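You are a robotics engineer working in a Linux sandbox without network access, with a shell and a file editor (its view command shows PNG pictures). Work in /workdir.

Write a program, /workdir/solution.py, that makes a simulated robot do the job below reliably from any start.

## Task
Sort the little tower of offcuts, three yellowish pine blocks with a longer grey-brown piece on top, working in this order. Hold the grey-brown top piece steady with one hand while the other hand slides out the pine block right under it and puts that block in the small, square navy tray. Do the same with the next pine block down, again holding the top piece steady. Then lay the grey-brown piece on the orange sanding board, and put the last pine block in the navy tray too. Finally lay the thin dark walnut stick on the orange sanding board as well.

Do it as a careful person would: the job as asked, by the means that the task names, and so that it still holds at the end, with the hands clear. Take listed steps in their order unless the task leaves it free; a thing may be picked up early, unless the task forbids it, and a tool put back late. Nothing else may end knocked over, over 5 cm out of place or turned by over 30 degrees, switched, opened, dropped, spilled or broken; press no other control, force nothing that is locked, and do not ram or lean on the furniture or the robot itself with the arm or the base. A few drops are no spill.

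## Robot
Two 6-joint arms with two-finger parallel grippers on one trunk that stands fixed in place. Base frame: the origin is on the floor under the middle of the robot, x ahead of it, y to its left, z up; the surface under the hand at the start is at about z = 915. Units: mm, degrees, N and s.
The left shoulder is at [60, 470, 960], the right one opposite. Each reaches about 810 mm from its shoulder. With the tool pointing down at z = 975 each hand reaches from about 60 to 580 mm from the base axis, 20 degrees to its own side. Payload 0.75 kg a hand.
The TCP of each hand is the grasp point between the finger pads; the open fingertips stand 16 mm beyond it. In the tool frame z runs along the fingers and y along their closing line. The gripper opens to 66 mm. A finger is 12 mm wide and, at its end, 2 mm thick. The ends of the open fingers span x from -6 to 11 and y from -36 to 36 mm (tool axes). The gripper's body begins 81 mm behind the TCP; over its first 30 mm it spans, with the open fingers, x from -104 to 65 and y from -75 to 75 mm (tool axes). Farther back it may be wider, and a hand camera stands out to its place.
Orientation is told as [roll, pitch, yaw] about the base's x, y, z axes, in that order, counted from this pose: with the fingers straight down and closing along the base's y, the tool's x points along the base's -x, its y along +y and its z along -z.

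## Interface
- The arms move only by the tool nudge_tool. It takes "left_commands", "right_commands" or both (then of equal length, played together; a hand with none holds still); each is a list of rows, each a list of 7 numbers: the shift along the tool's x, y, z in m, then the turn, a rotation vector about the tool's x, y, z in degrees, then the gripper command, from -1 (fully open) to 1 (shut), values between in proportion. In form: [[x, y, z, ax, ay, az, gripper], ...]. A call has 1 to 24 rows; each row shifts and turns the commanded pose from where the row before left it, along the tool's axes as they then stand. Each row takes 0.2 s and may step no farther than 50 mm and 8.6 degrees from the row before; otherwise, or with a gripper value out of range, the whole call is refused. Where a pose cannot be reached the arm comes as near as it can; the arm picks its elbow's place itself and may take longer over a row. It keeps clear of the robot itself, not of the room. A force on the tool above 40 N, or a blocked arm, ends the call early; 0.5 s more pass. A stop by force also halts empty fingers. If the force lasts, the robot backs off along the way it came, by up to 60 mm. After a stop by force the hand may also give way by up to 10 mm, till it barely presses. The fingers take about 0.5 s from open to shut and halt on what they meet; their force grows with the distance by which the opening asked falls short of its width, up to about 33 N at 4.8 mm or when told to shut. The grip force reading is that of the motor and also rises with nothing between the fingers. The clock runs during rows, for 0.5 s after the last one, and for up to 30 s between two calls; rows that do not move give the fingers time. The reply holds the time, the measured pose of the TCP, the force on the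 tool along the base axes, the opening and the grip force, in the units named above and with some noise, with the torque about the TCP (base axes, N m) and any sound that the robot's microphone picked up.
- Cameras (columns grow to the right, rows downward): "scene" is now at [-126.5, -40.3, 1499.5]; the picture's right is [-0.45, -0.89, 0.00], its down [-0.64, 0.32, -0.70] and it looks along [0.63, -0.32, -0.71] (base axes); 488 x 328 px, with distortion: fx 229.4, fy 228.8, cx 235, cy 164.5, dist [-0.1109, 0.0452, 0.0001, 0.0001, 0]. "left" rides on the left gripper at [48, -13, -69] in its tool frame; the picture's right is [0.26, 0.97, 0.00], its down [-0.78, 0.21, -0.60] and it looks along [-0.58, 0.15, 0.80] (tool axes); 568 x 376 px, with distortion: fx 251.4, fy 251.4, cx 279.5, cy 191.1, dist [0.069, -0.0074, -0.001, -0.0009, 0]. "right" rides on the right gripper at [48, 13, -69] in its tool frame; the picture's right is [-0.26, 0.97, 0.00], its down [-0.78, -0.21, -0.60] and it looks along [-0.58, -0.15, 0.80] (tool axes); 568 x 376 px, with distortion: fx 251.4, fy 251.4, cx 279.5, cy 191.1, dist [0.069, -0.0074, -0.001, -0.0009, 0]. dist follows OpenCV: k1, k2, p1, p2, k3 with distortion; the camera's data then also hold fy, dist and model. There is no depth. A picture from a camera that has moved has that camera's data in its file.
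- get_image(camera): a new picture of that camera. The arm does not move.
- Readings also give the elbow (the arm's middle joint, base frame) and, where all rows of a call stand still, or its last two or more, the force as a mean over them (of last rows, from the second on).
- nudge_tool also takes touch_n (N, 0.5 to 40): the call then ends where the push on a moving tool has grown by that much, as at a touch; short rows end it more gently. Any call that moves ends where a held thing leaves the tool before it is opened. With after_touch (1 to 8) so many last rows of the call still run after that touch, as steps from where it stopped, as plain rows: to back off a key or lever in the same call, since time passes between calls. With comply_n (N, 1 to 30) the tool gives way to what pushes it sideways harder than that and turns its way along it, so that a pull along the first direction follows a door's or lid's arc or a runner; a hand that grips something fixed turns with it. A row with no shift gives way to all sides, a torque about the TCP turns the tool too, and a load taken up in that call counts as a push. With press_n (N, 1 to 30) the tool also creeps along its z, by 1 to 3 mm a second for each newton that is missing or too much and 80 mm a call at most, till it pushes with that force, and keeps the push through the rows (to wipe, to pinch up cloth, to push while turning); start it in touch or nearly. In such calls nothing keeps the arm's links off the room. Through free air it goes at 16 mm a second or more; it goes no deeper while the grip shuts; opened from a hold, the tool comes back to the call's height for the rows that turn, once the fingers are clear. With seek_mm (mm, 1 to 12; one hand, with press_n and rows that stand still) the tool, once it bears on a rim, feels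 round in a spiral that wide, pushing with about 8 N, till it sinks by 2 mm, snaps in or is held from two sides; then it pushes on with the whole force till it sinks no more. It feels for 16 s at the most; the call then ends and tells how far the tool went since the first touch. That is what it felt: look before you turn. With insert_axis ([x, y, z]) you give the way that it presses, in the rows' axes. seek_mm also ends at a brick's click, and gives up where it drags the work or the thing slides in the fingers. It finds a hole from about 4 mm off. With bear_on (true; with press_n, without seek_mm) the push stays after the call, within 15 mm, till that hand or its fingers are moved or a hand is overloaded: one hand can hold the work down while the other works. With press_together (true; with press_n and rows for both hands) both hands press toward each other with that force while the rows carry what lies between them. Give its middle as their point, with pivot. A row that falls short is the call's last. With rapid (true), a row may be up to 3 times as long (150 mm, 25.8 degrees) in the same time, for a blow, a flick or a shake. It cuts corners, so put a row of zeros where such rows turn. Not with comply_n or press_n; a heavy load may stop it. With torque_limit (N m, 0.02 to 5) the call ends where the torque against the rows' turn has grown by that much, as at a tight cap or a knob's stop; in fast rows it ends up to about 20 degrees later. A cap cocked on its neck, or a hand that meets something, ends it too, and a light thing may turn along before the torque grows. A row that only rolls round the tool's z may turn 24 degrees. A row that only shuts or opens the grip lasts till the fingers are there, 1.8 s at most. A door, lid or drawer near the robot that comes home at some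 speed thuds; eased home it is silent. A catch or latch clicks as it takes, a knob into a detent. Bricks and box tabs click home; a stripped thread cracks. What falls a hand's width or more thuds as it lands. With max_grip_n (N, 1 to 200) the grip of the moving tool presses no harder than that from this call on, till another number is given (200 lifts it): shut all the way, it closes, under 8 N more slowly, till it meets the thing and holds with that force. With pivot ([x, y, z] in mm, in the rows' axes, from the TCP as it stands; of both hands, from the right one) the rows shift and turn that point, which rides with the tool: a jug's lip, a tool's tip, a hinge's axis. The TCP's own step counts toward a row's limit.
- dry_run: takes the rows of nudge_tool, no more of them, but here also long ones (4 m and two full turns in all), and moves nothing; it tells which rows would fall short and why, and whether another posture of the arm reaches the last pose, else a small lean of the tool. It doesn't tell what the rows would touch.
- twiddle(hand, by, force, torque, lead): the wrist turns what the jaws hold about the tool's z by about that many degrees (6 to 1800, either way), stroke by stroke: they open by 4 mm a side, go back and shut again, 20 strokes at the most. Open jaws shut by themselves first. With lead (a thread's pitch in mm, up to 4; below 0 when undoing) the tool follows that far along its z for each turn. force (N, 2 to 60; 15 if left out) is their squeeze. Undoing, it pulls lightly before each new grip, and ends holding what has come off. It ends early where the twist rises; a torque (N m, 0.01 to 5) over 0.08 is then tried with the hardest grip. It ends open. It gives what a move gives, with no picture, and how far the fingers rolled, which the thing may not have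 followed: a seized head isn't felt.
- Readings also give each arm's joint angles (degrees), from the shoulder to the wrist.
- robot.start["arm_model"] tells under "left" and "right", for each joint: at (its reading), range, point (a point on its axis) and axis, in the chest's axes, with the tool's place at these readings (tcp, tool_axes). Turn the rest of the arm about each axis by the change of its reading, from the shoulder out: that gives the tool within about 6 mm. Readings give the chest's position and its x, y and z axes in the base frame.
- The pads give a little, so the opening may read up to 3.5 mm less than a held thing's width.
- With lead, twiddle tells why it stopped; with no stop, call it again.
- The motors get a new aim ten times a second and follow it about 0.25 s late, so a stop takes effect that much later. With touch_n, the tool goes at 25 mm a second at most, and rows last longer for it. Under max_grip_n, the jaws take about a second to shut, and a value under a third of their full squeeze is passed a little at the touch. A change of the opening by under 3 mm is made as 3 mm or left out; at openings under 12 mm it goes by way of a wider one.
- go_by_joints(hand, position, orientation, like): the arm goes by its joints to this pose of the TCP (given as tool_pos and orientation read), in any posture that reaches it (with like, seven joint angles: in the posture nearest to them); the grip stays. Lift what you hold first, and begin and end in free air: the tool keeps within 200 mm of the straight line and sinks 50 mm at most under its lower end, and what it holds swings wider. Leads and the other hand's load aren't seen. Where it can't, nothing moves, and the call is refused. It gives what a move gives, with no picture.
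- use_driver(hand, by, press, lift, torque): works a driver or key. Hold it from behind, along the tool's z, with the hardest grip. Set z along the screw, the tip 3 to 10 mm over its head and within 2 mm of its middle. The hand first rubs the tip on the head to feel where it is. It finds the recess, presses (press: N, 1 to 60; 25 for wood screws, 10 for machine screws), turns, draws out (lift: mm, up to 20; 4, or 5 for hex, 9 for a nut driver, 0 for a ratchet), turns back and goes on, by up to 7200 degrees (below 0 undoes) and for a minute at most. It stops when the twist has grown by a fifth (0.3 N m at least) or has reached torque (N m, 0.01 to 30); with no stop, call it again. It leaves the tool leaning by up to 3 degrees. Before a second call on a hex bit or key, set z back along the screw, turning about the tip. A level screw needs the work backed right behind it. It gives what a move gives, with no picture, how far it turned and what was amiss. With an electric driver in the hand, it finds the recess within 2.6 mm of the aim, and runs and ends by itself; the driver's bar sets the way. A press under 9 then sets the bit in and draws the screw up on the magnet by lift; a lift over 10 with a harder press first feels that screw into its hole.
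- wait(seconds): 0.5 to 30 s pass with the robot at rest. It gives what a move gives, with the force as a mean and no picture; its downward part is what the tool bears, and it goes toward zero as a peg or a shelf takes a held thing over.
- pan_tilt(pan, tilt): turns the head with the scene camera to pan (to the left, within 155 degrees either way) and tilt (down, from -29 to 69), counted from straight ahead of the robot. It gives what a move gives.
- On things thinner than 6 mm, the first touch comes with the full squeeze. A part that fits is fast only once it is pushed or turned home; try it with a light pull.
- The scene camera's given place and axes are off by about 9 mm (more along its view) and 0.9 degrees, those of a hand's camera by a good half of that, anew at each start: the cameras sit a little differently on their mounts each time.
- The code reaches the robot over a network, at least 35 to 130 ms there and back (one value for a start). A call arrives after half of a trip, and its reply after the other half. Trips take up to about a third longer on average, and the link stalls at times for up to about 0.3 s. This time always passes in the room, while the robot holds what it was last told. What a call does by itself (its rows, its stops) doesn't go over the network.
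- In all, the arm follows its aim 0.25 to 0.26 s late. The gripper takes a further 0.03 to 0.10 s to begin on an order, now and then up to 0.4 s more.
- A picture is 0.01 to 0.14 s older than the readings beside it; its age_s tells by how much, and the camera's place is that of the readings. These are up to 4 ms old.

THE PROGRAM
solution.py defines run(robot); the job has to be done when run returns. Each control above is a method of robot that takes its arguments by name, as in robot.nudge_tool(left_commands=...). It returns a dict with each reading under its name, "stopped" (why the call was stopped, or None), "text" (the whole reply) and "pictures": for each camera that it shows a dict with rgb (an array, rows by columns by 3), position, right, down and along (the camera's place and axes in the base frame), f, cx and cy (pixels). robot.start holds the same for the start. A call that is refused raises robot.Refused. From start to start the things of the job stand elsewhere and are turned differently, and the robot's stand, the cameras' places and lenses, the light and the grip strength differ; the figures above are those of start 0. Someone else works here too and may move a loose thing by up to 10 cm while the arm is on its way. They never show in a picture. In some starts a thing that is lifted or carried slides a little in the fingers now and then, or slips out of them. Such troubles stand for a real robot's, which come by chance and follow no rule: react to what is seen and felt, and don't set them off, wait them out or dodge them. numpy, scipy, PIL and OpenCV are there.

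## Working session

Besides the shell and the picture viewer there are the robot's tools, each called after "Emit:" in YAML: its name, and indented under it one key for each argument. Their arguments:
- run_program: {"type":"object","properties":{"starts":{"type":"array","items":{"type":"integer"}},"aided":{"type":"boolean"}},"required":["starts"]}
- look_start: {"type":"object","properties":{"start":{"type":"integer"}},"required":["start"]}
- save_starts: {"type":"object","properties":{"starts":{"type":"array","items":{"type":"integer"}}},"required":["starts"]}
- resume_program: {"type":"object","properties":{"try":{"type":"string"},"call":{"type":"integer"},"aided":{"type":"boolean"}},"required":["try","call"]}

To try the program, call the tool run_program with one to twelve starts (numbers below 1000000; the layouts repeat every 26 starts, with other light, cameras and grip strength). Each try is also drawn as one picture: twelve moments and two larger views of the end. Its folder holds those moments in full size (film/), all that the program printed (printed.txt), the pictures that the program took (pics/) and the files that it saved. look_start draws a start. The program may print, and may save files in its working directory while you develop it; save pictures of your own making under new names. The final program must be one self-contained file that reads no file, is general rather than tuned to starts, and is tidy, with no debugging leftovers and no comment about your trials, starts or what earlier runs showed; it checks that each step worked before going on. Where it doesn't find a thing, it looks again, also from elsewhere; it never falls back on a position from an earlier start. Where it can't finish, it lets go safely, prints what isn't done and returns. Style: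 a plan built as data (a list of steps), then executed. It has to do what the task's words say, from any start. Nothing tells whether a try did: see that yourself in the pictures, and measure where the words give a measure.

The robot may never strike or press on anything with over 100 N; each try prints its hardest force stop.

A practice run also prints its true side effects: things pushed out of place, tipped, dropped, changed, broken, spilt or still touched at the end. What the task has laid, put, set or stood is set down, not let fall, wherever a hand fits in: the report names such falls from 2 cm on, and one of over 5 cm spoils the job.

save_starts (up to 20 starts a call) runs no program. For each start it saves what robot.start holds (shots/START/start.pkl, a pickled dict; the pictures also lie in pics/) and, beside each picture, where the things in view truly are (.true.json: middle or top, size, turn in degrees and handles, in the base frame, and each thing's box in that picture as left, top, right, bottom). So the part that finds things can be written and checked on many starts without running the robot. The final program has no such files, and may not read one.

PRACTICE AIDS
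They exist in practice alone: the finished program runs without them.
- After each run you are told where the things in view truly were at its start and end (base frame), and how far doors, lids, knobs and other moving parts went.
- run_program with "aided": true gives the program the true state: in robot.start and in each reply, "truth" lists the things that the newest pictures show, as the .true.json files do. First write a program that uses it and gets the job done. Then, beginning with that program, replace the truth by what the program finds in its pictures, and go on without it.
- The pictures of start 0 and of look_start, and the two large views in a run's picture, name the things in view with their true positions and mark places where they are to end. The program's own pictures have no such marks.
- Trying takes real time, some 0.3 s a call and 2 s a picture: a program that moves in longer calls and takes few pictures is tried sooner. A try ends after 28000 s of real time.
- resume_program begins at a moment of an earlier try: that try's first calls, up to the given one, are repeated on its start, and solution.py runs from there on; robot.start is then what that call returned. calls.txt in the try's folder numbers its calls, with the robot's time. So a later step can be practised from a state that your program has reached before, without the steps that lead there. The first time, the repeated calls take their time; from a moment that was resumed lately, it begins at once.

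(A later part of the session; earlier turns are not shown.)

```bash
cd /workdir; cat dev/p3_shapes.py dev/p4_view.py
```

```text
# -------------------------------------------------------------------- shapes


class Shape:
    """A convex solid, given by points on it. A crease is its two ends and the normals of its two faces."""

    def __init__(self, points, creases=()):
        hull = ConvexHull(points)
        self.points, self.creases = hull.points[hull.vertices], creases
        self.planes = np.unique(np.round(hull.equations, 5), axis=0)
        ends = hull.points[hull.simplices[:, [[1, 2], [2, 0], [0, 1]]]]
        winding = np.cross(ends[:, 0, 1] - ends[:, 0, 0], ends[:, 1, 1] - ends[:, 1, 0])
        clockwise = (winding * hull.equations[:, :3]).sum(axis=1) < 0
        self.edges = np.where(clockwise[:, None, None, None], ends, ends[:, :, ::-1]).reshape(-1, 2, 3)
        self.near_face, self.far_face = np.repeat(hull.equations, 3, axis=0), hull.equations[hull.neighbors.ravel()]

    def skin(self, spacing):
        """Points spread over its edges and faces."""
        return np.vstack([np.linspace(a, b, int(np.linalg.norm(a - b) / spacing) + 2)
                          for a, b in self.edges if tuple(a) < tuple(b)])

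    def outline(self, eye):
        """Which of its edges bound it, as seen from the eye."""
        return (self.near_face @ [*eye, 1] > 0) & (self.far_face @ [*eye, 1] <= 0)

    def clearance(self, points):
        """About how far outside the points lie; negative inside."""
        return (points @ self.planes[:, :3].T + self.planes[:, 3]).max(axis=-1)

    def hides(self, eye, points, grow=0.0):
        """Whether the solid stands between the eye and each point."""
        start = self.planes[:, :3] @ eye + self.planes[:, 3] - grow
        slope = (points - eye) @ self.planes[:, :3].T
        cut = -start / np.where(np.abs(slope) < 1e-9, 1e-9, slope)
        enter = np.where(slope < 0, cut, 0).max(axis=1)
        return enter < np.where(slope >= 0, cut, 1).min(axis=1)


class TrayShape(Shape):
    """The open tray. Seen at a glancing angle its walls mirror the bench, and show no outline."""

    FLOOR, RIM = -24.5, 27.5

    def __init__(self):
        super().__init__(np.vstack([self.ring(112, 103, 5, -self.RIM), self.ring(137, 127, 14, self.RIM - 4),
                                    self.ring(136, 126, 14, self.RIM)]),
                         creases_round(np.array([63, 58, self.RIM]), 9))

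    def outline(self, eye):
        sight = eye - self.edges[:, 0]
        squarely = (self.near_face[:, :3] * sight).sum(axis=1) > 0.4 * np.linalg.norm(sight, axis=1)
        on_rim = self.edges[..., 2] > 0
        return super().outline(eye) & (on_rim.all(axis=1) | (~on_rim.any(axis=1) & squarely))

    @staticmethod
    def ring(length, width, radius, z):
        angles = np.radians(np.arange(0, 91, 30))
        corner = [length / 2 - radius, width / 2 - radius] + radius * np.c_[np.cos(angles), np.sin(angles)]
        return np.array([[sx * x, sy * y, z] for sx in (-1, 1) for sy in (-1, 1) for x, y in corner])

    def within(self, points):
        """How far inside the walls the points lie."""
        rise = np.clip((points[..., 2:] - self.FLOOR) / (self.RIM - self.FLOOR), 0, 1)
        beyond = np.abs(points[..., :2]) - ([53, 48] + 9 * rise - 8)
        return 8 - np.linalg.norm(np.maximum(beyond, 0), axis=-1) - np.minimum(beyond.max(axis=-1), 0)

    def room(self, points):
        """The clearance of points that reach in from above."""
        return np.maximum(self.within(points), points[..., 2] - self.RIM)

    def hides(self, eye, points, grow=0.0):
        share = (self.RIM - eye[2]) / np.minimum(points[:, 2:] - eye[2], -1e-6)
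        open_to_view = (self.within(eye + share * (points - eye)) > 2) & (self.within(points) > -5)
        return super().hides(eye, points, grow) & ~(open_to_view & (points[:, 2] > self.FLOOR - 5))


def box(low, high):
    return Shape(np.array(list(itertools.product(*zip(low, high))), float))


def creases_round(corner, inset=0):
    """The four creases round a level rectangle with this corner, each ending `inset` short."""
    x, y, z = np.eye(3)
    return [((side + z) * corner + np.outer([1, -1], run * (corner - inset)), np.array([side, z]))
            for side, run in ((x, y), (-x, y), (y, x), (-y, x))]


def block(size, bevel=0.8):
    """A box with eased edges."""
    signs, half = np.array(list(itertools.product([-1, 1], repeat=3))), np.array(size) / 2
    return Shape(np.vstack([signs * (half - bevel * (1 - e)) for e in np.eye(3)]), creases_round(half - bevel / 2))


class Thing:
    """A thing of the job, with its length along the x of its pose.

    It lies on the bench, or else it goes along with the `host` that it lies on or the `holder` that has it.
    """

    def __init__(self, name, colour, size, shape=None):
        self.name, self.colour, self.size = name, colour, np.array(size, float)
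        self.shape = shape or block(size)
        self.rest, self.host, self.holder = None, None, None

    @property
    def pose(self):
        if self.holder:
            return self.holder.here @ self.rest
        return self.host.pose @ self.rest if self.host else self.rest

    def put_at(self, T, host=None):
        self.rest, self.host, self.holder = inverse(host.pose) @ T if host else T, host, None

    @property
    def place(self):
        return self.pose[:3, 3]

    @property
    def corners(self):
        return apply(self.pose, self.shape.points)


# A finger in the tool's frame, with y counted outward from half the opening.
TIP_LOW, TIP_HIGH, TIP_OUTER = np.array([[8.3, 0, 16], [-1.4, 0, 16], [7.9, 2.3, 16]])
ROOT_HIGH, ROOT_OUTER, KNEE = np.array([[-26, 7.2, -42], [18.9, 28.7, -42], [18.6, 6.5, -38]])
FINGER_BLADE = np.array([TIP_LOW, TIP_HIGH, TIP_OUTER, [-1.4, 2.3, 16], ROOT_HIGH, ROOT_OUTER, KNEE,
                         [-26, 28.7, -42]])
FINGER_ROOT = np.array([[x, y, z] for y in (6.5, 31) for x, z in
                        [(18.6, -38), (27, -47), (27, -58), (17, -81), (-26, -81), (-32, -60), (-26, -42)]])

# The hand's camera as it is meant to sit, and the rails, bracket and wrist behind the fingers.
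LEFT_MOUNT = pose([47.8, -12.8, -69.2], Rotation.from_matrix(
    [[0.256, -0.7757, -0.5769], [0.9667, 0.2056, 0.1525], [0, -0.5967, 0.8025]]).as_matrix())
MOUNTS = {"left": LEFT_MOUNT, "right": np.diag([1, -1, 1, 1.0]) @ LEFT_MOUNT @ np.diag([-1, 1, 1, 1.0])}
CAMERA_CASE = box((-9, -9, -17), (9, 9, 0))
HAND_BODY = [box((-28, -75, -108), (24, 75, -81)), box((-104, -25, -135), (-28, 25, -81)),
             box((-32, -32, -220), (32, 32, -108))]


def on_finger(points, side, opening):
    return (np.asarray(points) + [0, opening / 2, 0]) * [1, side, 1]


def finger_shapes(opening):
    return [Shape(on_finger(part, side, opening))
            for side in (-1, 1) for part in (FINGER_BLADE, FINGER_ROOT)]

# -------------------------------------------------------------------- vision

# Colours as logarithms against the bench's: brightness, red over green and green over blue,
# the last two less the warmth that all shade has. Each is given as its middle and its spread;
# a second pair is how the thing's sides can look, and counts half.
COLOURS = {
    "pine": [((-0.8, 0.13, 0.58), (0.75, 0.13, 0.21))],
    "grey": [((-1.1, 0.03, 0.0), (0.50, 0.08, 0.10))],
    "orange": [((-0.3, 0.19, 0.13), (0.35, 0.065, 0.09)), ((-0.8, 0.1, 0.25), (0.35, 0.06, 0.07))],
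    "walnut": [((-1.3, 0.13, 0.03), (0.42, 0.08, 0.11))],
    "navy": [((-1.6, -0.2, -0.55), (0.55, 0.16, 0.25)), ((-1.0, -0.08, -0.2), (0.35, 0.07, 0.08))],
}
SHADE_WARMTH = np.array([0, 0.07, 0.07])


def moved(points, change, pivot):
    """The points under each of several changes (a turn about the pivot, then a shift)."""
    R = from_rotvec(change[:, 3:])
    return (points - pivot) @ R.transpose(0, 2, 1) + pivot + change[:, None, :3]


def as_pose(change):
    return pose(change[:3], from_rotvec(change[3:]))


def camera_pose(picture):
    axes = np.column_stack([picture["right"], picture["down"], picture["along"]])
    return pose(picture["position"], Rotation.from_matrix(axes).as_matrix())


def sample(image, pixels):
    at = np.float32(pixels.reshape(-1, pixels.shape[-2], 2))
    values = cv2.remap(image, at, None, cv2.INTER_LINEAR, borderMode=cv2.BORDER_REPLICATE)
    return values.reshape(pixels.shape[:-1] + image.shape[2:])


class View:
    """A picture, the place it was taken from, and the solids that ride in front of the lens."""

    def __init__(self, picture, eye, blockers=()):
        self.eye, self.blockers = eye, list(blockers)
        self.focal = np.array([picture["f"], picture.get("fy", picture["f"])])
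        self.centre = np.array([picture["cx"], picture["cy"]])
        self.dist = np.array(picture.get("dist", np.zeros(5)), float)
        self.rgb = cv2.GaussianBlur(picture["rgb"].astype(np.float32), (0, 0), 0.7)
        self.size = np.array(self.rgb.shape[1::-1])
        root = np.sqrt(self.rgb + 4)
        self.shade = root @ np.float32([[0.4, 1.0, 0.5], [0.45, -1.0, 0.5], [0.15, 0.0, -1.0]])
        self.likeness, self.bright = {}, None

    def displaced(self, by):
        other = copy.copy(self)
        other.eye, other.blockers = by @ self.eye, [(s, by @ T) for s, T in self.blockers]
        return other

    def balance(self, near):
        """Takes the bench round `near` as the measure for all colours."""
        grid = np.mgrid[-250:251:10, -250:251:10].reshape(2, -1).T + near[:2]
        points = np.c_[grid, np.full(len(grid), BENCH)]
        pixels = self.pixels(points[self.shows(points)])
        colours = sample(self.rgb, pixels[None])[0] if len(pixels) > 30 else self.rgb.reshape(-1, 3)
        colours = colours[colours.sum(axis=1) >= np.percentile(colours.sum(axis=1), 55)]
        hue = np.log(colours[:, 0] + 3) - np.log(colours[:, 2] + 3)
        bench = np.median(colours[np.abs(hue - np.percentile(hue, 55, method="nearest")) < 0.05], axis=0)
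        red, green, blue = np.moveaxis(np.log((self.rgb + 3) / (bench + 3)), -1, 0)
        tone = np.stack([green, red - green, green - blue], axis=-1) + green[..., None] * SHADE_WARMTH
        for name, kinds in COLOURS.items():
            unlike = [(((tone - middle) / spread) ** 2).sum(axis=-1) for middle, spread in kinds]
            self.likeness[name] = np.float32(np.max([0.5 ** k / (1 + (u / 3.5) ** 2)
                                                     for k, u in enumerate(unlike)], axis=0))
        self.bright = np.float32(green > -0.45)
        return self

    def pixels(self, points):
        local = (points - self.eye[:3, 3]) @ self.eye[:3, :3]
        flat = np.clip(local[..., :2] / np.maximum(local[..., 2:], 1e-3), -1.8, 1.8)
        x, y = flat[..., 0], flat[..., 1]
        k1, k2, p1, p2, k3 = self.dist
        r2 = x * x + y * y
        radial = 1 + r2 * (k1 + r2 * (k2 + r2 * k3))
        bent = np.stack([x * radial + 2 * p1 * x * y + p2 * (r2 + 2 * x * x),
                         y * radial + p1 * (r2 + 2 * y * y) + 2 * p2 * x * y], axis=-1)
        return bent * self.focal + self.centre

    def hidden(self, points, solids, grow):
        out = np.zeros(len(points), bool)
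        for shape, T in solids:
            back = inverse(T)
            out |= shape.hides(apply(back, self.eye[:3, 3]), apply(back, points), grow)
        return out

    def shows(self, points):
        pixels = self.pixels(points)
        inside = np.all((pixels > 3) & (pixels < self.size - 4), axis=-1)
        return inside & ~self.hidden(points, self.blockers, 1.2)

    def along(self, lines, spacing):
        """Points on lines in space, evenly spread in the picture, and the lines' normals there."""
        depth = (lines - self.eye[:3, 3]) @ self.eye[:3, 2]
        lines, depth = lines[depth.max(axis=1) > 15], depth[depth.max(axis=1) > 15]
        cut = np.maximum(15 - depth, 0) / (np.ptp(depth, axis=1, keepdims=True) + 1e-9)
        lines, depth = lines + cut[..., None] * (lines[:, ::-1] - lines), np.maximum(depth, 15)
        flat = ((lines - self.eye[:3, 3]) @ self.eye[:3, :2]) / depth[..., None]
        counts = np.minimum(np.linalg.norm(flat[:, 1] - flat[:, 0], axis=1) * self.focal[0] / spacing + 0.3, 400).astype(int)
        t = np.concatenate([[]] + [(np.arange(count) + 0.5) / count for count in counts if count])[:, None]
        lines, depth = np.repeat(lines, counts, axis=0), np.repeat(depth, counts, axis=0)
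        way = lines[:, 1] - lines[:, 0]
        points = lines[:, 0] + way * t * depth[:, :1] / (t * depth[:, :1] + (1 - t) * depth[:, 1:])
        step = self.pixels(points + 0.002 * way) - self.pixels(points)
        return points, step[:, ::-1] * [1, -1] / (np.linalg.norm(step, axis=1, keepdims=True) + 1e-9)

    def lines(self, shape, T):
        """The lines of a solid's outline, and the creases round its top that face the camera."""
        eye = apply(inverse(T), self.eye[:3, 3])
        least = max(0.12, 4.5 * np.linalg.norm(eye) / (np.ptp(shape.points[:, 2]) * self.focal[0]))
        creases = [ends for ends, faces in shape.creases
                   if (faces @ (eye - ends[0])).min() > least * np.linalg.norm(eye - ends[0])]
        return apply(T, shape.edges[shape.outline(eye)]), apply(T, np.reshape(creases, (-1, 2, 3)))

    def edges(self, pixels, normals, span):
        """How far along each normal the nearest strong edge lies, and how strong it is."""
        t = np.arange(-span - 1.5, span + 1.6, 0.5)
        line = pixels[:, None] + t[:, None] * normals[:, None]
        across = normals[:, None, ::-1] * [1, -1]
        profile = sum(sample(self.shade, line + k * across) for k in (-1.2, 0, 1.2)) / 3
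        strength = np.linalg.norm(profile[:, 4:] - profile[:, :-4], axis=-1)
        t = t[2:-2]
        peak = (strength[:, 1:-1] >= strength[:, :-2]) & (strength[:, 1:-1] >= strength[:, 2:])
        merit = np.tanh(strength[:, 1:-1] / 1.5) * peak * np.exp(-0.5 * (t[1:-1] / span) ** 2)
        best = merit.argmax(axis=1) + 1
        before, at, after = (strength[np.arange(len(best)), best + k] for k in (-1, 0, 1))
        offset = t[best] + 0.25 * np.clip((after - before) / (2 * at - before - after + 1e-6), -1, 1)
        return offset, at * (merit.max(axis=1) > 0)


class Sketch:
    """Points on the edges that some things would show in a view, if they lay at given poses."""

    def __init__(self, view, poses, others, spacing):
        self.view, self.things = view, list(poses)
        placed = {**others, **poses}
        extent = np.ptp(view.pixels(np.vstack([apply(T, thing.shape.points) for thing, T in poses.items()])), axis=0)
        spacing = np.clip(np.linalg.norm(extent) / 15, 1.5, spacing)
        parts = [self.trace(thing, placed, crease, lines, spacing) for thing in poses
                 for crease, lines in enumerate(view.lines(thing.shape, poses[thing]))]
        self.points, self.normals, self.breadth, self.owner, self.inner, self.outer = \
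            map(np.concatenate, zip(*parts))

    def trace(self, thing, placed, crease, lines, spacing):
        """The visible points of some lines, with the colours expected to either side."""
        view, eye = self.view, self.view.eye[:3, 3]
        points, normals = view.along(lines, spacing)
        seen = view.shows(points)
        inner = np.full(len(points), thing.colour, object)
        outer = inner.copy() if crease else np.full(len(points), "", object)
        for other in sorted(placed, key=lambda other: placed[other][2, 3]):
            if other is not thing:
                solid = [(other.shape, placed[other])]
                seen &= ~view.hidden(points, solid, 0.8 * crease)
                if not crease:
                    outer[view.hidden(3 * points - 2 * eye, solid, 0.6)] = other.colour
        seen &= bool(crease) | (inner != outer)
        breadth = thing.size.min() * view.focal[0] / np.linalg.norm(points - eye, axis=1)
        owner = np.full(len(points), self.things.index(thing))
        return [part[seen] for part in (points, normals, breadth, owner, inner, outer)]

    def likeness(self, colours, pixels):
        out = np.zeros(pixels.shape[:-1])
        for colour in set(colours) - {""}:
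            out[..., colours == colour] = sample(self.view.likeness[colour], pixels[..., colours == colour, :])
        return out

    def step(self, blur):
        return self.normals * np.clip(0.45 * self.breadth, 1.3, blur)[:, None]

    def merit(self, pixels, blur):
        """How well each set of pixels for the points matches the picture, to within `blur`."""
        inside, outside = pixels - self.step(blur), pixels + self.step(blur)
        contrast = sample(self.view.shade, outside) - sample(self.view.shade, inside)
        edge = np.tanh(np.linalg.norm(contrast, axis=-1) / 2.5)
        own = self.likeness(self.inner, inside)
        known = np.sqrt(own * self.likeness(self.outer, outside)) * np.where(self.inner == self.outer, edge, 1.4)
        return np.where(self.outer == "", own * (0.4 + edge) - 0.4 * self.likeness(self.inner, outside),
                        known).mean(axis=-1)

    def footing(self, pixels):
        """How far the things are surrounded by something as bright as the bench."""
        around = sample(self.view.bright, pixels + 5 * self.normals)[..., self.outer == ""]
        return 0.25 + 0.75 * around.sum(axis=-1) / max(around.shape[-1], 1)


def snap(view, project, normals, units, spans):
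    """Refines some errors, in units of their spread, until the points that `project` gives lie on edges.

    Returns them, their covariance, and a figure from 0 to 1 for each point: how well it sits on an edge.
    """
    unit = np.eye(len(units))
    for span in spans:
        pixels = project(np.vstack([units, units + 0.01 * unit]))
        offset, strength = view.edges(pixels[0], normals, span)
        J = ((pixels[1:] - pixels[0]) * normals).sum(axis=-1).T / 0.01
        trust = np.clip(strength - 0.25, 0, 1.0) * min(0.6, 45 / len(normals)) / max(1, span / 2) ** 2
        step = np.zeros(len(units))
        for scale in (span / 2, span / 3, span / 4):
            weight = trust / (1 + ((offset - J @ step) / scale) ** 2)
            covariance = np.linalg.inv(J.T @ (weight[:, None] * J) + unit)
            step = covariance @ (J.T @ (weight * offset) - units)
        units = units + step
    return units, covariance, np.clip(strength / 0.5 - 0.4, 0, 1) * np.exp(-0.5 * ((offset - J @ step) / 1.1) ** 2)


class Fit:
    """Matches groups of things to a picture; `others` may stand in the way. Both give each thing's pose.

    The `change` that it finds is three shifts and three turns for the camera, about `pivot`, and the same
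    for each group, along its first thing's own axes. A `doubt` is the covariance that the change may have.
    """

    def __init__(self, view, pivot, groups, others):
        self.view, self.pivot, self.groups, self.others = view, pivot, groups, others
        self.frames = [next(iter(group.values())) for group in groups]
        self.change = np.zeros(6 + 6 * len(groups))
        self.quality, self.shown = (dict.fromkeys(self.poses, 0) for _ in range(2))
        self.overall = self.merit = self.surprise = 0.0
        self.doubt_left = None

    @property
    def camera_move(self):
        return pose(self.pivot) @ inverse(as_pose(-self.change[:6])) @ pose(-self.pivot)

    @property
    def poses(self):
        return {thing: frame @ as_pose(change) @ inverse(frame) @ T
                for group, frame, change in zip(self.groups, self.frames, self.change[6:].reshape(-1, 6))
                for thing, T in group.items()}

    def sketch(self, spacing):
        """The sketch as things stand, and a function that gives its pixels for other changes."""
        sketch = Sketch(self.view.displaced(self.camera_move), self.poses, self.others, spacing)
        parts = []
        for group, frame, change in zip(self.groups, self.frames, self.change[6:].reshape(-1, 6)):
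            mine = np.isin(sketch.owner, [sketch.things.index(thing) for thing in group])
            parts.append((frame, apply(inverse(frame @ as_pose(change)), sketch.points[mine])))

        def project(changes):
            points = np.hstack([apply(frame, moved(local, changes[:, 6 * k + 6:6 * k + 12], 0))
                                for k, (frame, local) in enumerate(parts)])
            return self.view.pixels(moved(points, -changes[:, :6], self.pivot))

        return sketch, project

    @staticmethod
    def root(doubt):
        variances, directions = np.linalg.eigh(doubt)
        return directions[:, variances > 1e-6] * np.sqrt(variances[variances > 1e-6])

    def explore(self, doubt):
        """Narrows a cloud of guesses, round by round, until they agree to within a few pixels."""
        random, root = np.random.default_rng(0), self.root(doubt)
        middle, cloud = np.zeros(root.shape[1]), np.eye(root.shape[1])
        for _ in range(8):
            sketch, project = self.sketch(7)
            if len(sketch.points) < 8:
                break
            units = middle + random.standard_normal((1200, len(middle))) @ np.linalg.cholesky(cloud).T
            pixels = project(units @ root.T)
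            scatter = (pixels * sketch.normals).sum(axis=-1).std(axis=0).mean()
            merit = sketch.merit(pixels, np.clip(0.7 * scatter, 2, 12)) - 0.004 * (units ** 2).sum(axis=1)
            best = units[np.argsort(-merit)[:40]]
            middle, cloud = best.mean(axis=0), 1.3 * np.cov(best.T) + 0.03 ** 2 * np.eye(len(middle))
            self.change = root @ middle
            if scatter < 2:
                break
        return self

    def polish(self, doubt):
        """Snaps to the edges, and notes how well they fit and how unlikely the change is."""
        root = self.root(doubt)
        units = np.linalg.lstsq(root, self.change, rcond=None)[0]
        self.overall = self.merit = 0.0
        for spans in ((5, 3), (2, 2)):
            sketch, project = self.sketch(3.5)
            if len(sketch.points) < 8:
                return self
            units, covariance, sits = snap(self.view, lambda u: project(u @ root.T), sketch.normals, units, spans)
            self.change = root @ units
        pixels = project(self.change[None])
        sits *= np.clip(2.5 * sketch.likeness(sketch.inner, pixels - sketch.step(3.5))[0], 0, 1)
        self.merit = sketch.merit(pixels, 2.5)[0] * sketch.footing(pixels)[0]
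        for owner, thing in enumerate(sketch.things):
            mine = sits[sketch.owner == owner]
            self.shown[thing], self.quality[thing] = len(mine), mine.sum() / max(len(mine), 1)
        self.overall, self.surprise, self.doubt_left = sits.mean(), units @ units, root @ covariance @ root.T
        return self

    def run(self, doubt):
        return self.explore(doubt).polish(doubt)


def search(view, layout, others, near, radius):
    """Likely places, the best first, for things that stand flat together within `radius` of `near`.

    The layout gives their poses as they would stand over the origin; the first one's colour leads the way.
    """
    lead = next(iter(layout))
    grid = np.mgrid[-radius:radius + 1:5, -radius:radius + 1:5].reshape(2, -1).T
    grid = grid[np.linalg.norm(grid, axis=1) <= radius] + near[:2]
    grid = np.c_[grid, np.full(len(grid), layout[lead][2, 3])]
    grid = grid[view.shows(grid)]
    if len(grid) == 0:
        return []
    breadth = lead.size[1:].mean() * view.focal[0] / np.linalg.norm(grid.mean(axis=0) - view.eye[:3, 3])
    colour, around, ground = (sample(cv2.GaussianBlur(image, (0, 0), blur * breadth), view.pixels(grid)[None])[0]
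                              for image, blur in ((view.likeness[lead.colour], 0.25), (view.likeness[lead.colour], 1),
                                                  (view.bright, 1.5)))
    promise = (colour - 0.8 * around) * (colour > 0.3) * np.clip(4 * ground - 0.8, 0, 1)
    reach = 0.3 * lead.size[0]
    shifts = np.mgrid[-reach:reach:17j, -reach:reach:17j, 0:1].reshape(3, -1).T
    found = []
    while promise.max() > 0.05 and len(found) < 16:
        seed = grid[promise.argmax()] * [1, 1, 0]
        promise[np.linalg.norm((grid - seed)[:, :2], axis=1) < 1.3 * reach] = 0
        tries = []
        for yaw in range(0, 180, 10):
            at = flat_pose(*seed, yaw)
            sketch = Sketch(view, {thing: at @ T for thing, T in layout.items()}, others, 8)
            if len(sketch.points) >= 10:
                pixels = view.pixels(sketch.points + shifts[:, None])
                merit = sketch.merit(pixels, max(2, breadth / 6)) * sketch.footing(pixels)
                tries.append((merit.max(), shifted(at, shifts[merit.argmax()])))
        tries.sort(key=lambda entry: -entry[0])
        found += tries[:1] + [entry for entry in tries
                              if abs(wrap(yaw_of(entry[1]) - yaw_of(tries[0][1]), 180)) > 55][:1]
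    found = sorted((entry for entry in found if entry[0] > 0.2), key=lambda entry: -entry[0])
    return [at for _, at in found]
```

```bash
cd /workdir; cat dev/p5_hand.py dev/p6_world.py
```

```text
# --------------------------------------------------------------------- hands


def find_mount(picture, side, opening):
    """Where a hand's camera really sits, from its own fingertips; and how well they were seen."""
    nominal = MOUNTS[side]
    view, points, normals = View(picture, nominal), [], []
    for finger in (-1, 1):
        for start, end, share in ((TIP_LOW, TIP_HIGH, 1), (TIP_HIGH, ROOT_HIGH, 0.45),
                                  (TIP_OUTER, ROOT_OUTER, 0.45)):
            line, normal = view.along(on_finger([[start, start + (end - start) * share]], finger, opening), 3)
            outward = view.pixels(line) - view.pixels(on_finger([4, 4, 0], finger, opening))
            points.append(line[1:-1])
            normals.append((normal * np.sign((outward * normal).sum(axis=1, keepdims=True)))[1:-1])
    points, normals = np.vstack(points), np.vstack(normals)

    spread, lens = np.array([5, 5, 5, 0.4, 0.4, 0.4]), nominal[:3, 3]

    def project(units):
        return view.pixels(moved(points, units * spread, lens))

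    shifts = np.mgrid[-15:15.1:1.25, -15:15.1:1.25, -12:12.1:4].reshape(3, -1).T
    guesses = np.c_[shifts, 0 * shifts] / spread
    pixels, light = project(guesses), view.shade[..., 0].copy()
    contrast = sample(light, pixels + 2.5 * normals) - sample(light, pixels - 2.5 * normals)
    best = guesses[np.tanh(contrast / 3).mean(axis=1).argmax()]
    units, _, sits = snap(view, project, normals, best, (5, 3, 2, 2))
    return pose(lens) @ inverse(as_pose(units * spread)) @ pose(-lens) @ nominal, sits.mean()


@functools.lru_cache(maxsize=None)
def hand_parts(side, opening):
    """The solids of the fingers, and those of the rest of a hand, in the tool's frame."""
    return finger_shapes(opening), HAND_BODY + [Shape(apply(MOUNTS[side], CAMERA_CASE.points))]


@functools.lru_cache(maxsize=None)
def hand_skin(side, opening):
    return [np.vstack([shape.skin(spacing) for shape in shapes])
            for shapes, spacing in zip(hand_parts(side, opening), (7, 12))]


class Viewer:
    """Something with a camera, whose read pose is off by `flaws` that its pictures gradually reveal.

    SPREAD is how large they are likely to be. The last six shift and turn it, and come and go as it moves.
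    """

    SPREAD = ()

    def __init__(self):
        self.flaws, self.last_posture = np.zeros(len(self.SPREAD)), None

    @property
    def here(self):
        return self.pose_with(self.flaws)

    def sensitivity(self):
        """How each flaw shifts and turns it, along the base axes."""
        here = self.here
        others = [self.pose_with(self.flaws + 0.01 * e) for e in np.eye(len(self.flaws))]
        return np.array([np.r_[(T - here)[:3, 3], rotvec(T[:3, :3] @ here[:3, :3].T)] for T in others]).T / 0.01

    def believe(self, T):
        change = inverse(self.here) @ T
        self.flaws[-6:] += np.r_[change[:3, 3], rotvec(change[:3, :3])]


class Head(Viewer):
    """The scene camera."""

    SPREAD = np.r_[8, 8, 12, [0.8] * 3, [1] * 3, [0.12] * 3]

    def __init__(self, link, hands):
        super().__init__()
        self.link, self.hands, self.side = link, hands, "scene"
        self.read, self.posture, self.held = None, np.full(2, np.inf), None

    def pose_with(self, flaws):
        return self.read @ as_pose(flaws[:6] + flaws[6:])

    def turn_to(self, pan, tilt):
        if (self.posture != (pan, tilt)).any():
            self.link.do("pan_tilt", pan=pan, tilt=tilt)
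            self.posture = np.array([pan, tilt])

    def view(self, near):
        picture = self.link.picture("scene")
        self.read = camera_pose(picture)
        return View(picture, self.here, [solid for hand in self.hands for solid in hand.solids()]).balance(near)


class Hand(Arm, Viewer):
    """An arm with its camera, steered by true poses.

    Its lasting flaws are an offset for each joint, the sag of shoulder and elbow, and the seat of the tool.
    """

    SPREAD = np.r_[1.1, 0.7, 0.8, 2.2, 0.9, 2.8, [0.6] * 2, [1.5] * 3, [0.5] * 3, [1.3] * 3, [0.4] * 3]
    SAFE_HEIGHT = BENCH + 85

    def __init__(self, link, side):
        Arm.__init__(self, link, side)
        Viewer.__init__(self)
        self.mount, self.held = MOUNTS[side], None

    @property
    def posture(self):
        return self.joints(self.read)

    @property
    def in_hand(self):
        return self.held.rest

    def bends(self, q, flaws):
        upper, fore = np.sin(np.radians([q[1] + ELBOW_SET, q[1] + q[2]]))
        return flaws[:6] + np.r_[0, flaws[6:8] * [upper + 0.6 * fore - 0.9, fore - 0.9], 0, 0, 0]

    def pose_with(self, flaws):
        q = self.posture
        return self.forward(q + self.bends(q, flaws)) @ as_pose(flaws[8:14] + flaws[14:])

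    def reading(self, T):
        q = self.joints(T @ inverse(as_pose(self.flaws[8:14] + self.flaws[14:])))
        return self.forward(q - self.bends(q - self.flaws[:6], self.flaws))

    def take(self, thing, T):
        """Notes that it holds a thing at about the pose T; the fingers have centred it and set it square."""
        seen = inverse(self.here) @ T
        along = seen[:3, 0] * [1, 0, 1] / np.linalg.norm(seen[::2, 0])
        across = np.array([0, np.sign(seen[1, 1]), 0])
        thing.rest = pose(seen[:3, 3] * [1, 0, 1], np.column_stack([along, across, np.cross(along, across)]))
        self.held, thing.holder, thing.host = thing, self, None

    def solids(self):
        here = self.here
        return [(shape, here) for shapes in hand_parts(self.side, round(self.width)) for shape in shapes]

    def view(self, near):
        """A new picture, with colours measured against the bench round `near`."""
        blockers = [(shape, self.here) for shape in hand_parts(self.side, round(self.width))[0]]
        blockers += [(self.held.shape, self.held.pose)] if self.held else []
        return View(self.link.picture(self.side), self.here @ self.mount, blockers).balance(near)

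    def lowest(self, T):
        points = np.vstack(hand_skin(self.side, FULL_OPENING))
        if self.held:
            points = np.vstack([points, apply(self.in_hand, self.held.shape.points)])
        return apply(T, points)[:, 2].min()

    def raised(self, T):
        return backed(T, 0, max(0, self.SAFE_HEIGHT - self.lowest(T)))

    def move(self, T, step=15.0, free=True):
        self.line(self.reading(T), step, free)

    def arrive(self, T, within=1.0, slack=1.0):
        self.settle(self.reading(T), within, slack)

    def travel(self, goal):
        """Goes to `goal` by the joints, above everything on the bench."""
        if gap(self.here, self.raised(self.here))[0] > 5:
            self.move(self.raised(self.here))
        over = self.raised(goal)
        start, end = self.joints(self.here), self.joints(over)
        distance, angle = gap(self.here, over)
        count = int(max(distance / 22, angle / 5, np.abs(end - start).max() / 6)) + 2
        path = [self.raised(self.forward(start + t * (end - start))) for t in eased(count)]
        self.follow([self.joints(self.reading(T)) for T in path])
        self.arrive(goal, 4, 2)

    def touch_down(self, goal, beyond):
        """Lowers gently, aiming `beyond` past `goal`; returns how high above it the hand has come to rest."""
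        self.move(backed(goal, 0, -beyond), 2.5, free=False)
        self.relax()
        return self.here[2, 3] - goal[2, 3]

    def calibrate(self, lookouts):
        """Finds the camera's true place, trying the lookouts until one shows the fingertips well."""
        self.mount, best = find_mount(self.link.picture(self.side), self.side, self.width)
        for lookout in lookouts:
            if best > 0.88:
                break
            self.travel(lookout)
            mount, quality = find_mount(self.link.picture(self.side), self.side, self.width)
            if quality > best:
                self.mount, best = mount, quality
        if best < 0.6:
            raise Trouble(f"the {self.side} camera does not show its fingertips clearly")

# ------------------------------------------------------------ what lies where

WORK_MIDDLE, WORK_RADIUS = np.array([480.0, -80.0, BENCH]), 430
HEAD_POSES = [(-8, 45), (-28, 42), (12, 42), (-8, 35)]
PARKED = {"left": pose((230, 400, 1180), tool_axes(-20, 90)), "right": pose((200, -450, 1180), tool_axes(10, 90))}
FLAT = [0, 1, 5]
GOOD_FIT = 0.55


def doubt_of(*spreads):
    return np.diag(np.square(np.concatenate(spreads, dtype=float)))


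class World:
    """The hands, the head and the things of the job, kept up to date from the pictures by a Kalman filter.

    Its `doubt` covers the flaws of each viewer, and the place and turn of each thing that lies on the bench.
    """

    def __init__(self, robot):
        self.link = Link(robot)
        self.left, self.right = Hand(self.link, "left"), Hand(self.link, "right")
        self.head = Head(self.link, (self.left, self.right))
        self.viewers = [self.left, self.right, self.head]
        self.top = Thing("top pine block", "pine", (100, 30, 18))
        self.middle = Thing("middle pine block", "pine", (85, 30, 15))
        self.bottom = Thing("bottom pine block", "pine", (85, 30, 12))
        self.grey = Thing("grey-brown piece", "grey", (130, 40, 12))
        self.stick = Thing("walnut stick", "walnut", (110, 12, 10))
        self.board = Thing("sanding board", "orange", (215, 160, 18))
        self.tray = Thing("navy tray", "navy", (137, 127, 55), TrayShape())
        self.things = [self.bottom, self.middle, self.top, self.grey, self.tray, self.board, self.stick]
        height = self.bottom.size[2] / 2
        for thing in (self.middle, self.top, self.grey):
            thing.host, thing.rest = self.bottom, pose((0, 0, height + thing.size[2] / 2))
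            height += thing.size[2]
        spreads = [viewer.SPREAD for viewer in self.viewers] + [np.zeros(3)] * len(self.things)
        self.doubt = doubt_of(*spreads)
        self.slots = dict(zip(self.viewers + self.things,
                              np.split(np.arange(len(self.doubt)), np.cumsum([len(s) for s in spreads]))))

    def other(self, hand):
        return self.right if hand is self.left else self.left

    def pile(self, thing):
        """A thing and all that stand together with it, from the lowest up."""
        base = thing.host or thing
        return [base] + sorted((t for t in self.things if t.host is base), key=lambda t: t.rest[2, 3])

    def placed(self, but=()):
        return {t: t.pose for t in self.things if t not in but and (t.host or t).rest is not None}

    def loosen(self, who, keep, spread):
        """Lets the last entries of someone's doubt fade to the share `keep`, and adds new doubt to them."""
        slots = self.slots[who][-len(spread):]
        self.doubt[slots] *= keep
        self.doubt[:, slots] *= keep
        self.doubt[slots, slots] += np.square(spread)

    def view(self, viewer, near):
        """A new picture. The passing flaws have faded with the change of posture since the last one."""
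        change = np.inf if viewer.last_posture is None else np.abs(viewer.posture - viewer.last_posture).max()
        keep, viewer.last_posture = 0.9 * np.exp(-change / 30), viewer.posture
        viewer.flaws[-6:] *= keep
        self.loosen(viewer, keep, viewer.SPREAD[-6:] * np.sqrt(1 - keep ** 2))
        view = viewer.view(near)
        if viewer.held:
            self.look_at_held(viewer, view)
        return view

    def bearing(self, viewer, base):
        """How the entries of the doubt bear on a fit's change of camera and thing."""
        H = np.zeros((12, len(self.doubt)))
        H[:6, self.slots[viewer]] = viewer.sensitivity()
        H[np.add(FLAT, 6), self.slots[base]] = 1
        return H

    def fit_doubt(self, viewer, base, loose, afresh=None):
        """The doubt for a fit. With `afresh`, the thing has that spread, whatever was known of it."""
        H = self.bearing(viewer, base)
        doubt = doubt_of(np.zeros(12), *loose.values())
        doubt[:12, :12] = H @ self.doubt @ H.T
        if afresh:
            doubt[6:12] = doubt[:, 6:12] = 0
            doubt[np.add(FLAT, 6), np.add(FLAT, 6)] = np.square(afresh)
        return doubt

    def new_fit(self, viewer, view, base, loose, at):
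        """A fit that starts with the base at the pose `at`. The contents of tray and board are left out."""
        poses = {t: at if t is base else at @ t.rest for t in self.pile(base)}
        group = {t: T for t, T in poses.items() if t is base or (base is self.bottom and t not in loose)}
        groups = [group] + [{t: poses.get(t, t.pose)} for t in loose]
        return Fit(view, viewer.here[:3, 3], groups, {**self.placed([viewer.held, base]), **poses})

    def seek(self, viewer, view, base, loose, near, radius):
        """Fits for the likely places of a base within `radius` of `near`."""
        known = base.rest is not None
        yaw = yaw_of(base.pose) if known else -90
        layout = self.new_fit(viewer, view, base, loose, flat_pose(0, 0, near[2], 0)).groups[0]
        places = search(view, layout, self.placed([viewer.held, *self.pile(base)]), near, radius)[:4]
        places = [flat_pose(*at[:2, 3], near[2], yaw + wrap(yaw_of(at) - yaw, 180)) for at in places]
        doubt = self.fit_doubt(viewer, base, loose, (8, 8, 5))
        return [self.new_fit(viewer, view, base, loose, at).run(doubt) for at in places]

    def absorb(self, viewer, fit, loose, afresh):
        """Takes in what a fit has shown."""
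        base = next(iter(fit.groups[0]))
        if afresh:
            self.loosen(base, 0, (60, 60, 20))
            if not fit.polish(self.fit_doubt(viewer, base, loose)).overall:
                return
        H, true, poses = self.bearing(viewer, base), fit.camera_move @ viewer.here, fit.poses
        expected = H @ self.doubt @ H.T
        gain = self.doubt @ H.T @ np.linalg.pinv(expected, 1e-10, hermitian=True)
        self.doubt -= gain @ (expected - fit.doubt_left[:12, :12]) @ gain.T
        self.doubt = (self.doubt + self.doubt.T) / 2
        change = gain @ fit.change[:12]
        for other in self.viewers:
            other.flaws += change[self.slots[other]]
        for other in self.placed([base]):
            if not other.host and not other.holder:
                x, y, yaw = change[self.slots[other]]
                other.rest = other.rest @ flat_pose(x, y, 0, yaw)
        viewer.believe(true)
        base.put_at(poses[base])
        for thing in loose:
            if fit.quality[thing] > 0.5 and fit.shown[thing] > 15:
                if thing.holder:
                    thing.holder.take(thing, poses[thing])
                else:
                    thing.put_at(poses[thing], thing.host)

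    def survey(self, things):
        """Finds things with the scene camera, turning the head for those that it misses."""
        missing = list(things)
        for pan, tilt in HEAD_POSES:
            self.head.turn_to(pan, tilt)
            view = self.view(self.head, WORK_MIDDLE)
            for thing in list(missing):
                fits = self.seek(self.head, view, thing, {}, WORK_MIDDLE + [0, 0, thing.size[2] / 2], WORK_RADIUS)
                fits = [fit for fit in fits if fit.overall > GOOD_FIT and fit.merit > 0.3]
                if fits:
                    before = self.head.here
                    self.absorb(self.head, max(fits, key=lambda fit: fit.overall * fit.merit), {}, afresh=True)
                    view = view.displaced(self.head.here @ inverse(before))
                    missing.remove(thing)
            if not missing:
                return
        raise Trouble("cannot find the " + ", ".join(thing.name for thing in missing))

    def look(self, hand, thing, loose=None):
        """Corrects the hand's pose and the place of a thing's pile from a new picture.

        `loose` gives the spreads of those things that may have moved by themselves.
        """
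        base, loose = thing.host or thing, loose or {}
        view = self.view(hand, base.place)
        self.loosen(base, 1, (0.2, 0.2, 0.1))

        def standing(fit):
            return fit.overall - 0.004 * fit.surprise

        expected = best = self.new_fit(hand, view, base, loose, base.pose).run(self.fit_doubt(hand, base, loose))
        if standing(expected) < 0.6:
            fits = self.seek(hand, view, base, loose, base.place, 150)
            fits.append(self.new_fit(hand, view, base, loose, base.pose).run(self.fit_doubt(hand, base, loose, (10, 10, 5))))
            best = max([expected] + fits, key=lambda fit: standing(fit) + 0.15 * (fit is expected)
                       - 0.001 * gap(fit.poses[base], base.pose)[1])
        if best.overall < GOOD_FIT:
            raise Trouble(f"the {hand.side} camera does not show the {thing.name} where it should be")
        self.absorb(hand, best, loose, afresh=best is not expected)
        return best

    def look_at_held(self, hand, view):
        """Sees how the held thing lies in the fingers now."""
        held, fingers = hand.held, view.blockers[:-1]
        view.blockers = fingers
        for spread in ((2, 0.7, 1.5, 1, 2, 1), (12, 0.7, 6, 1, 12, 1)):
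            fit = Fit(view, held.place, [{held: held.pose}], {}).run(doubt_of(np.zeros(6), spread))
            if fit.overall > 0.68:
                held.rest = inverse(hand.here) @ fit.poses[held]
                break
        view.blockers = fingers + [(held.shape, held.pose)]

    def clearance(self, hand, T, opening, skip=()):
        """How near the hand at T would come to anything; the fingertips may go down to the bench."""
        fingers, body = (apply(T, points) for points in hand_skin(hand.side, round(opening)))
        least = body[:, 2].min() - BENCH
        for thing in self.things:
            if thing not in skip and np.linalg.norm(thing.place - T[:3, 3]) < 300:
                back = inverse(thing.pose)
                reaching_in = thing is self.tray and thing.shape.within(apply(back, T[:3, 3])) > 0
                room = thing.shape.room if reaching_in else thing.shape.clearance
                least = min(least, room(apply(back, fingers)).min(), thing.shape.clearance(apply(back, body)).min())
        other = self.other(hand)
        if np.linalg.norm(other.here[:3, 3] - T[:3, 3]) < 350:
            both = apply(inverse(other.here), np.vstack([fingers[::3], body]))
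            least = min(least, min(shape.clearance(both).min() for shape, _ in other.solids()) - 10)
        return least
```

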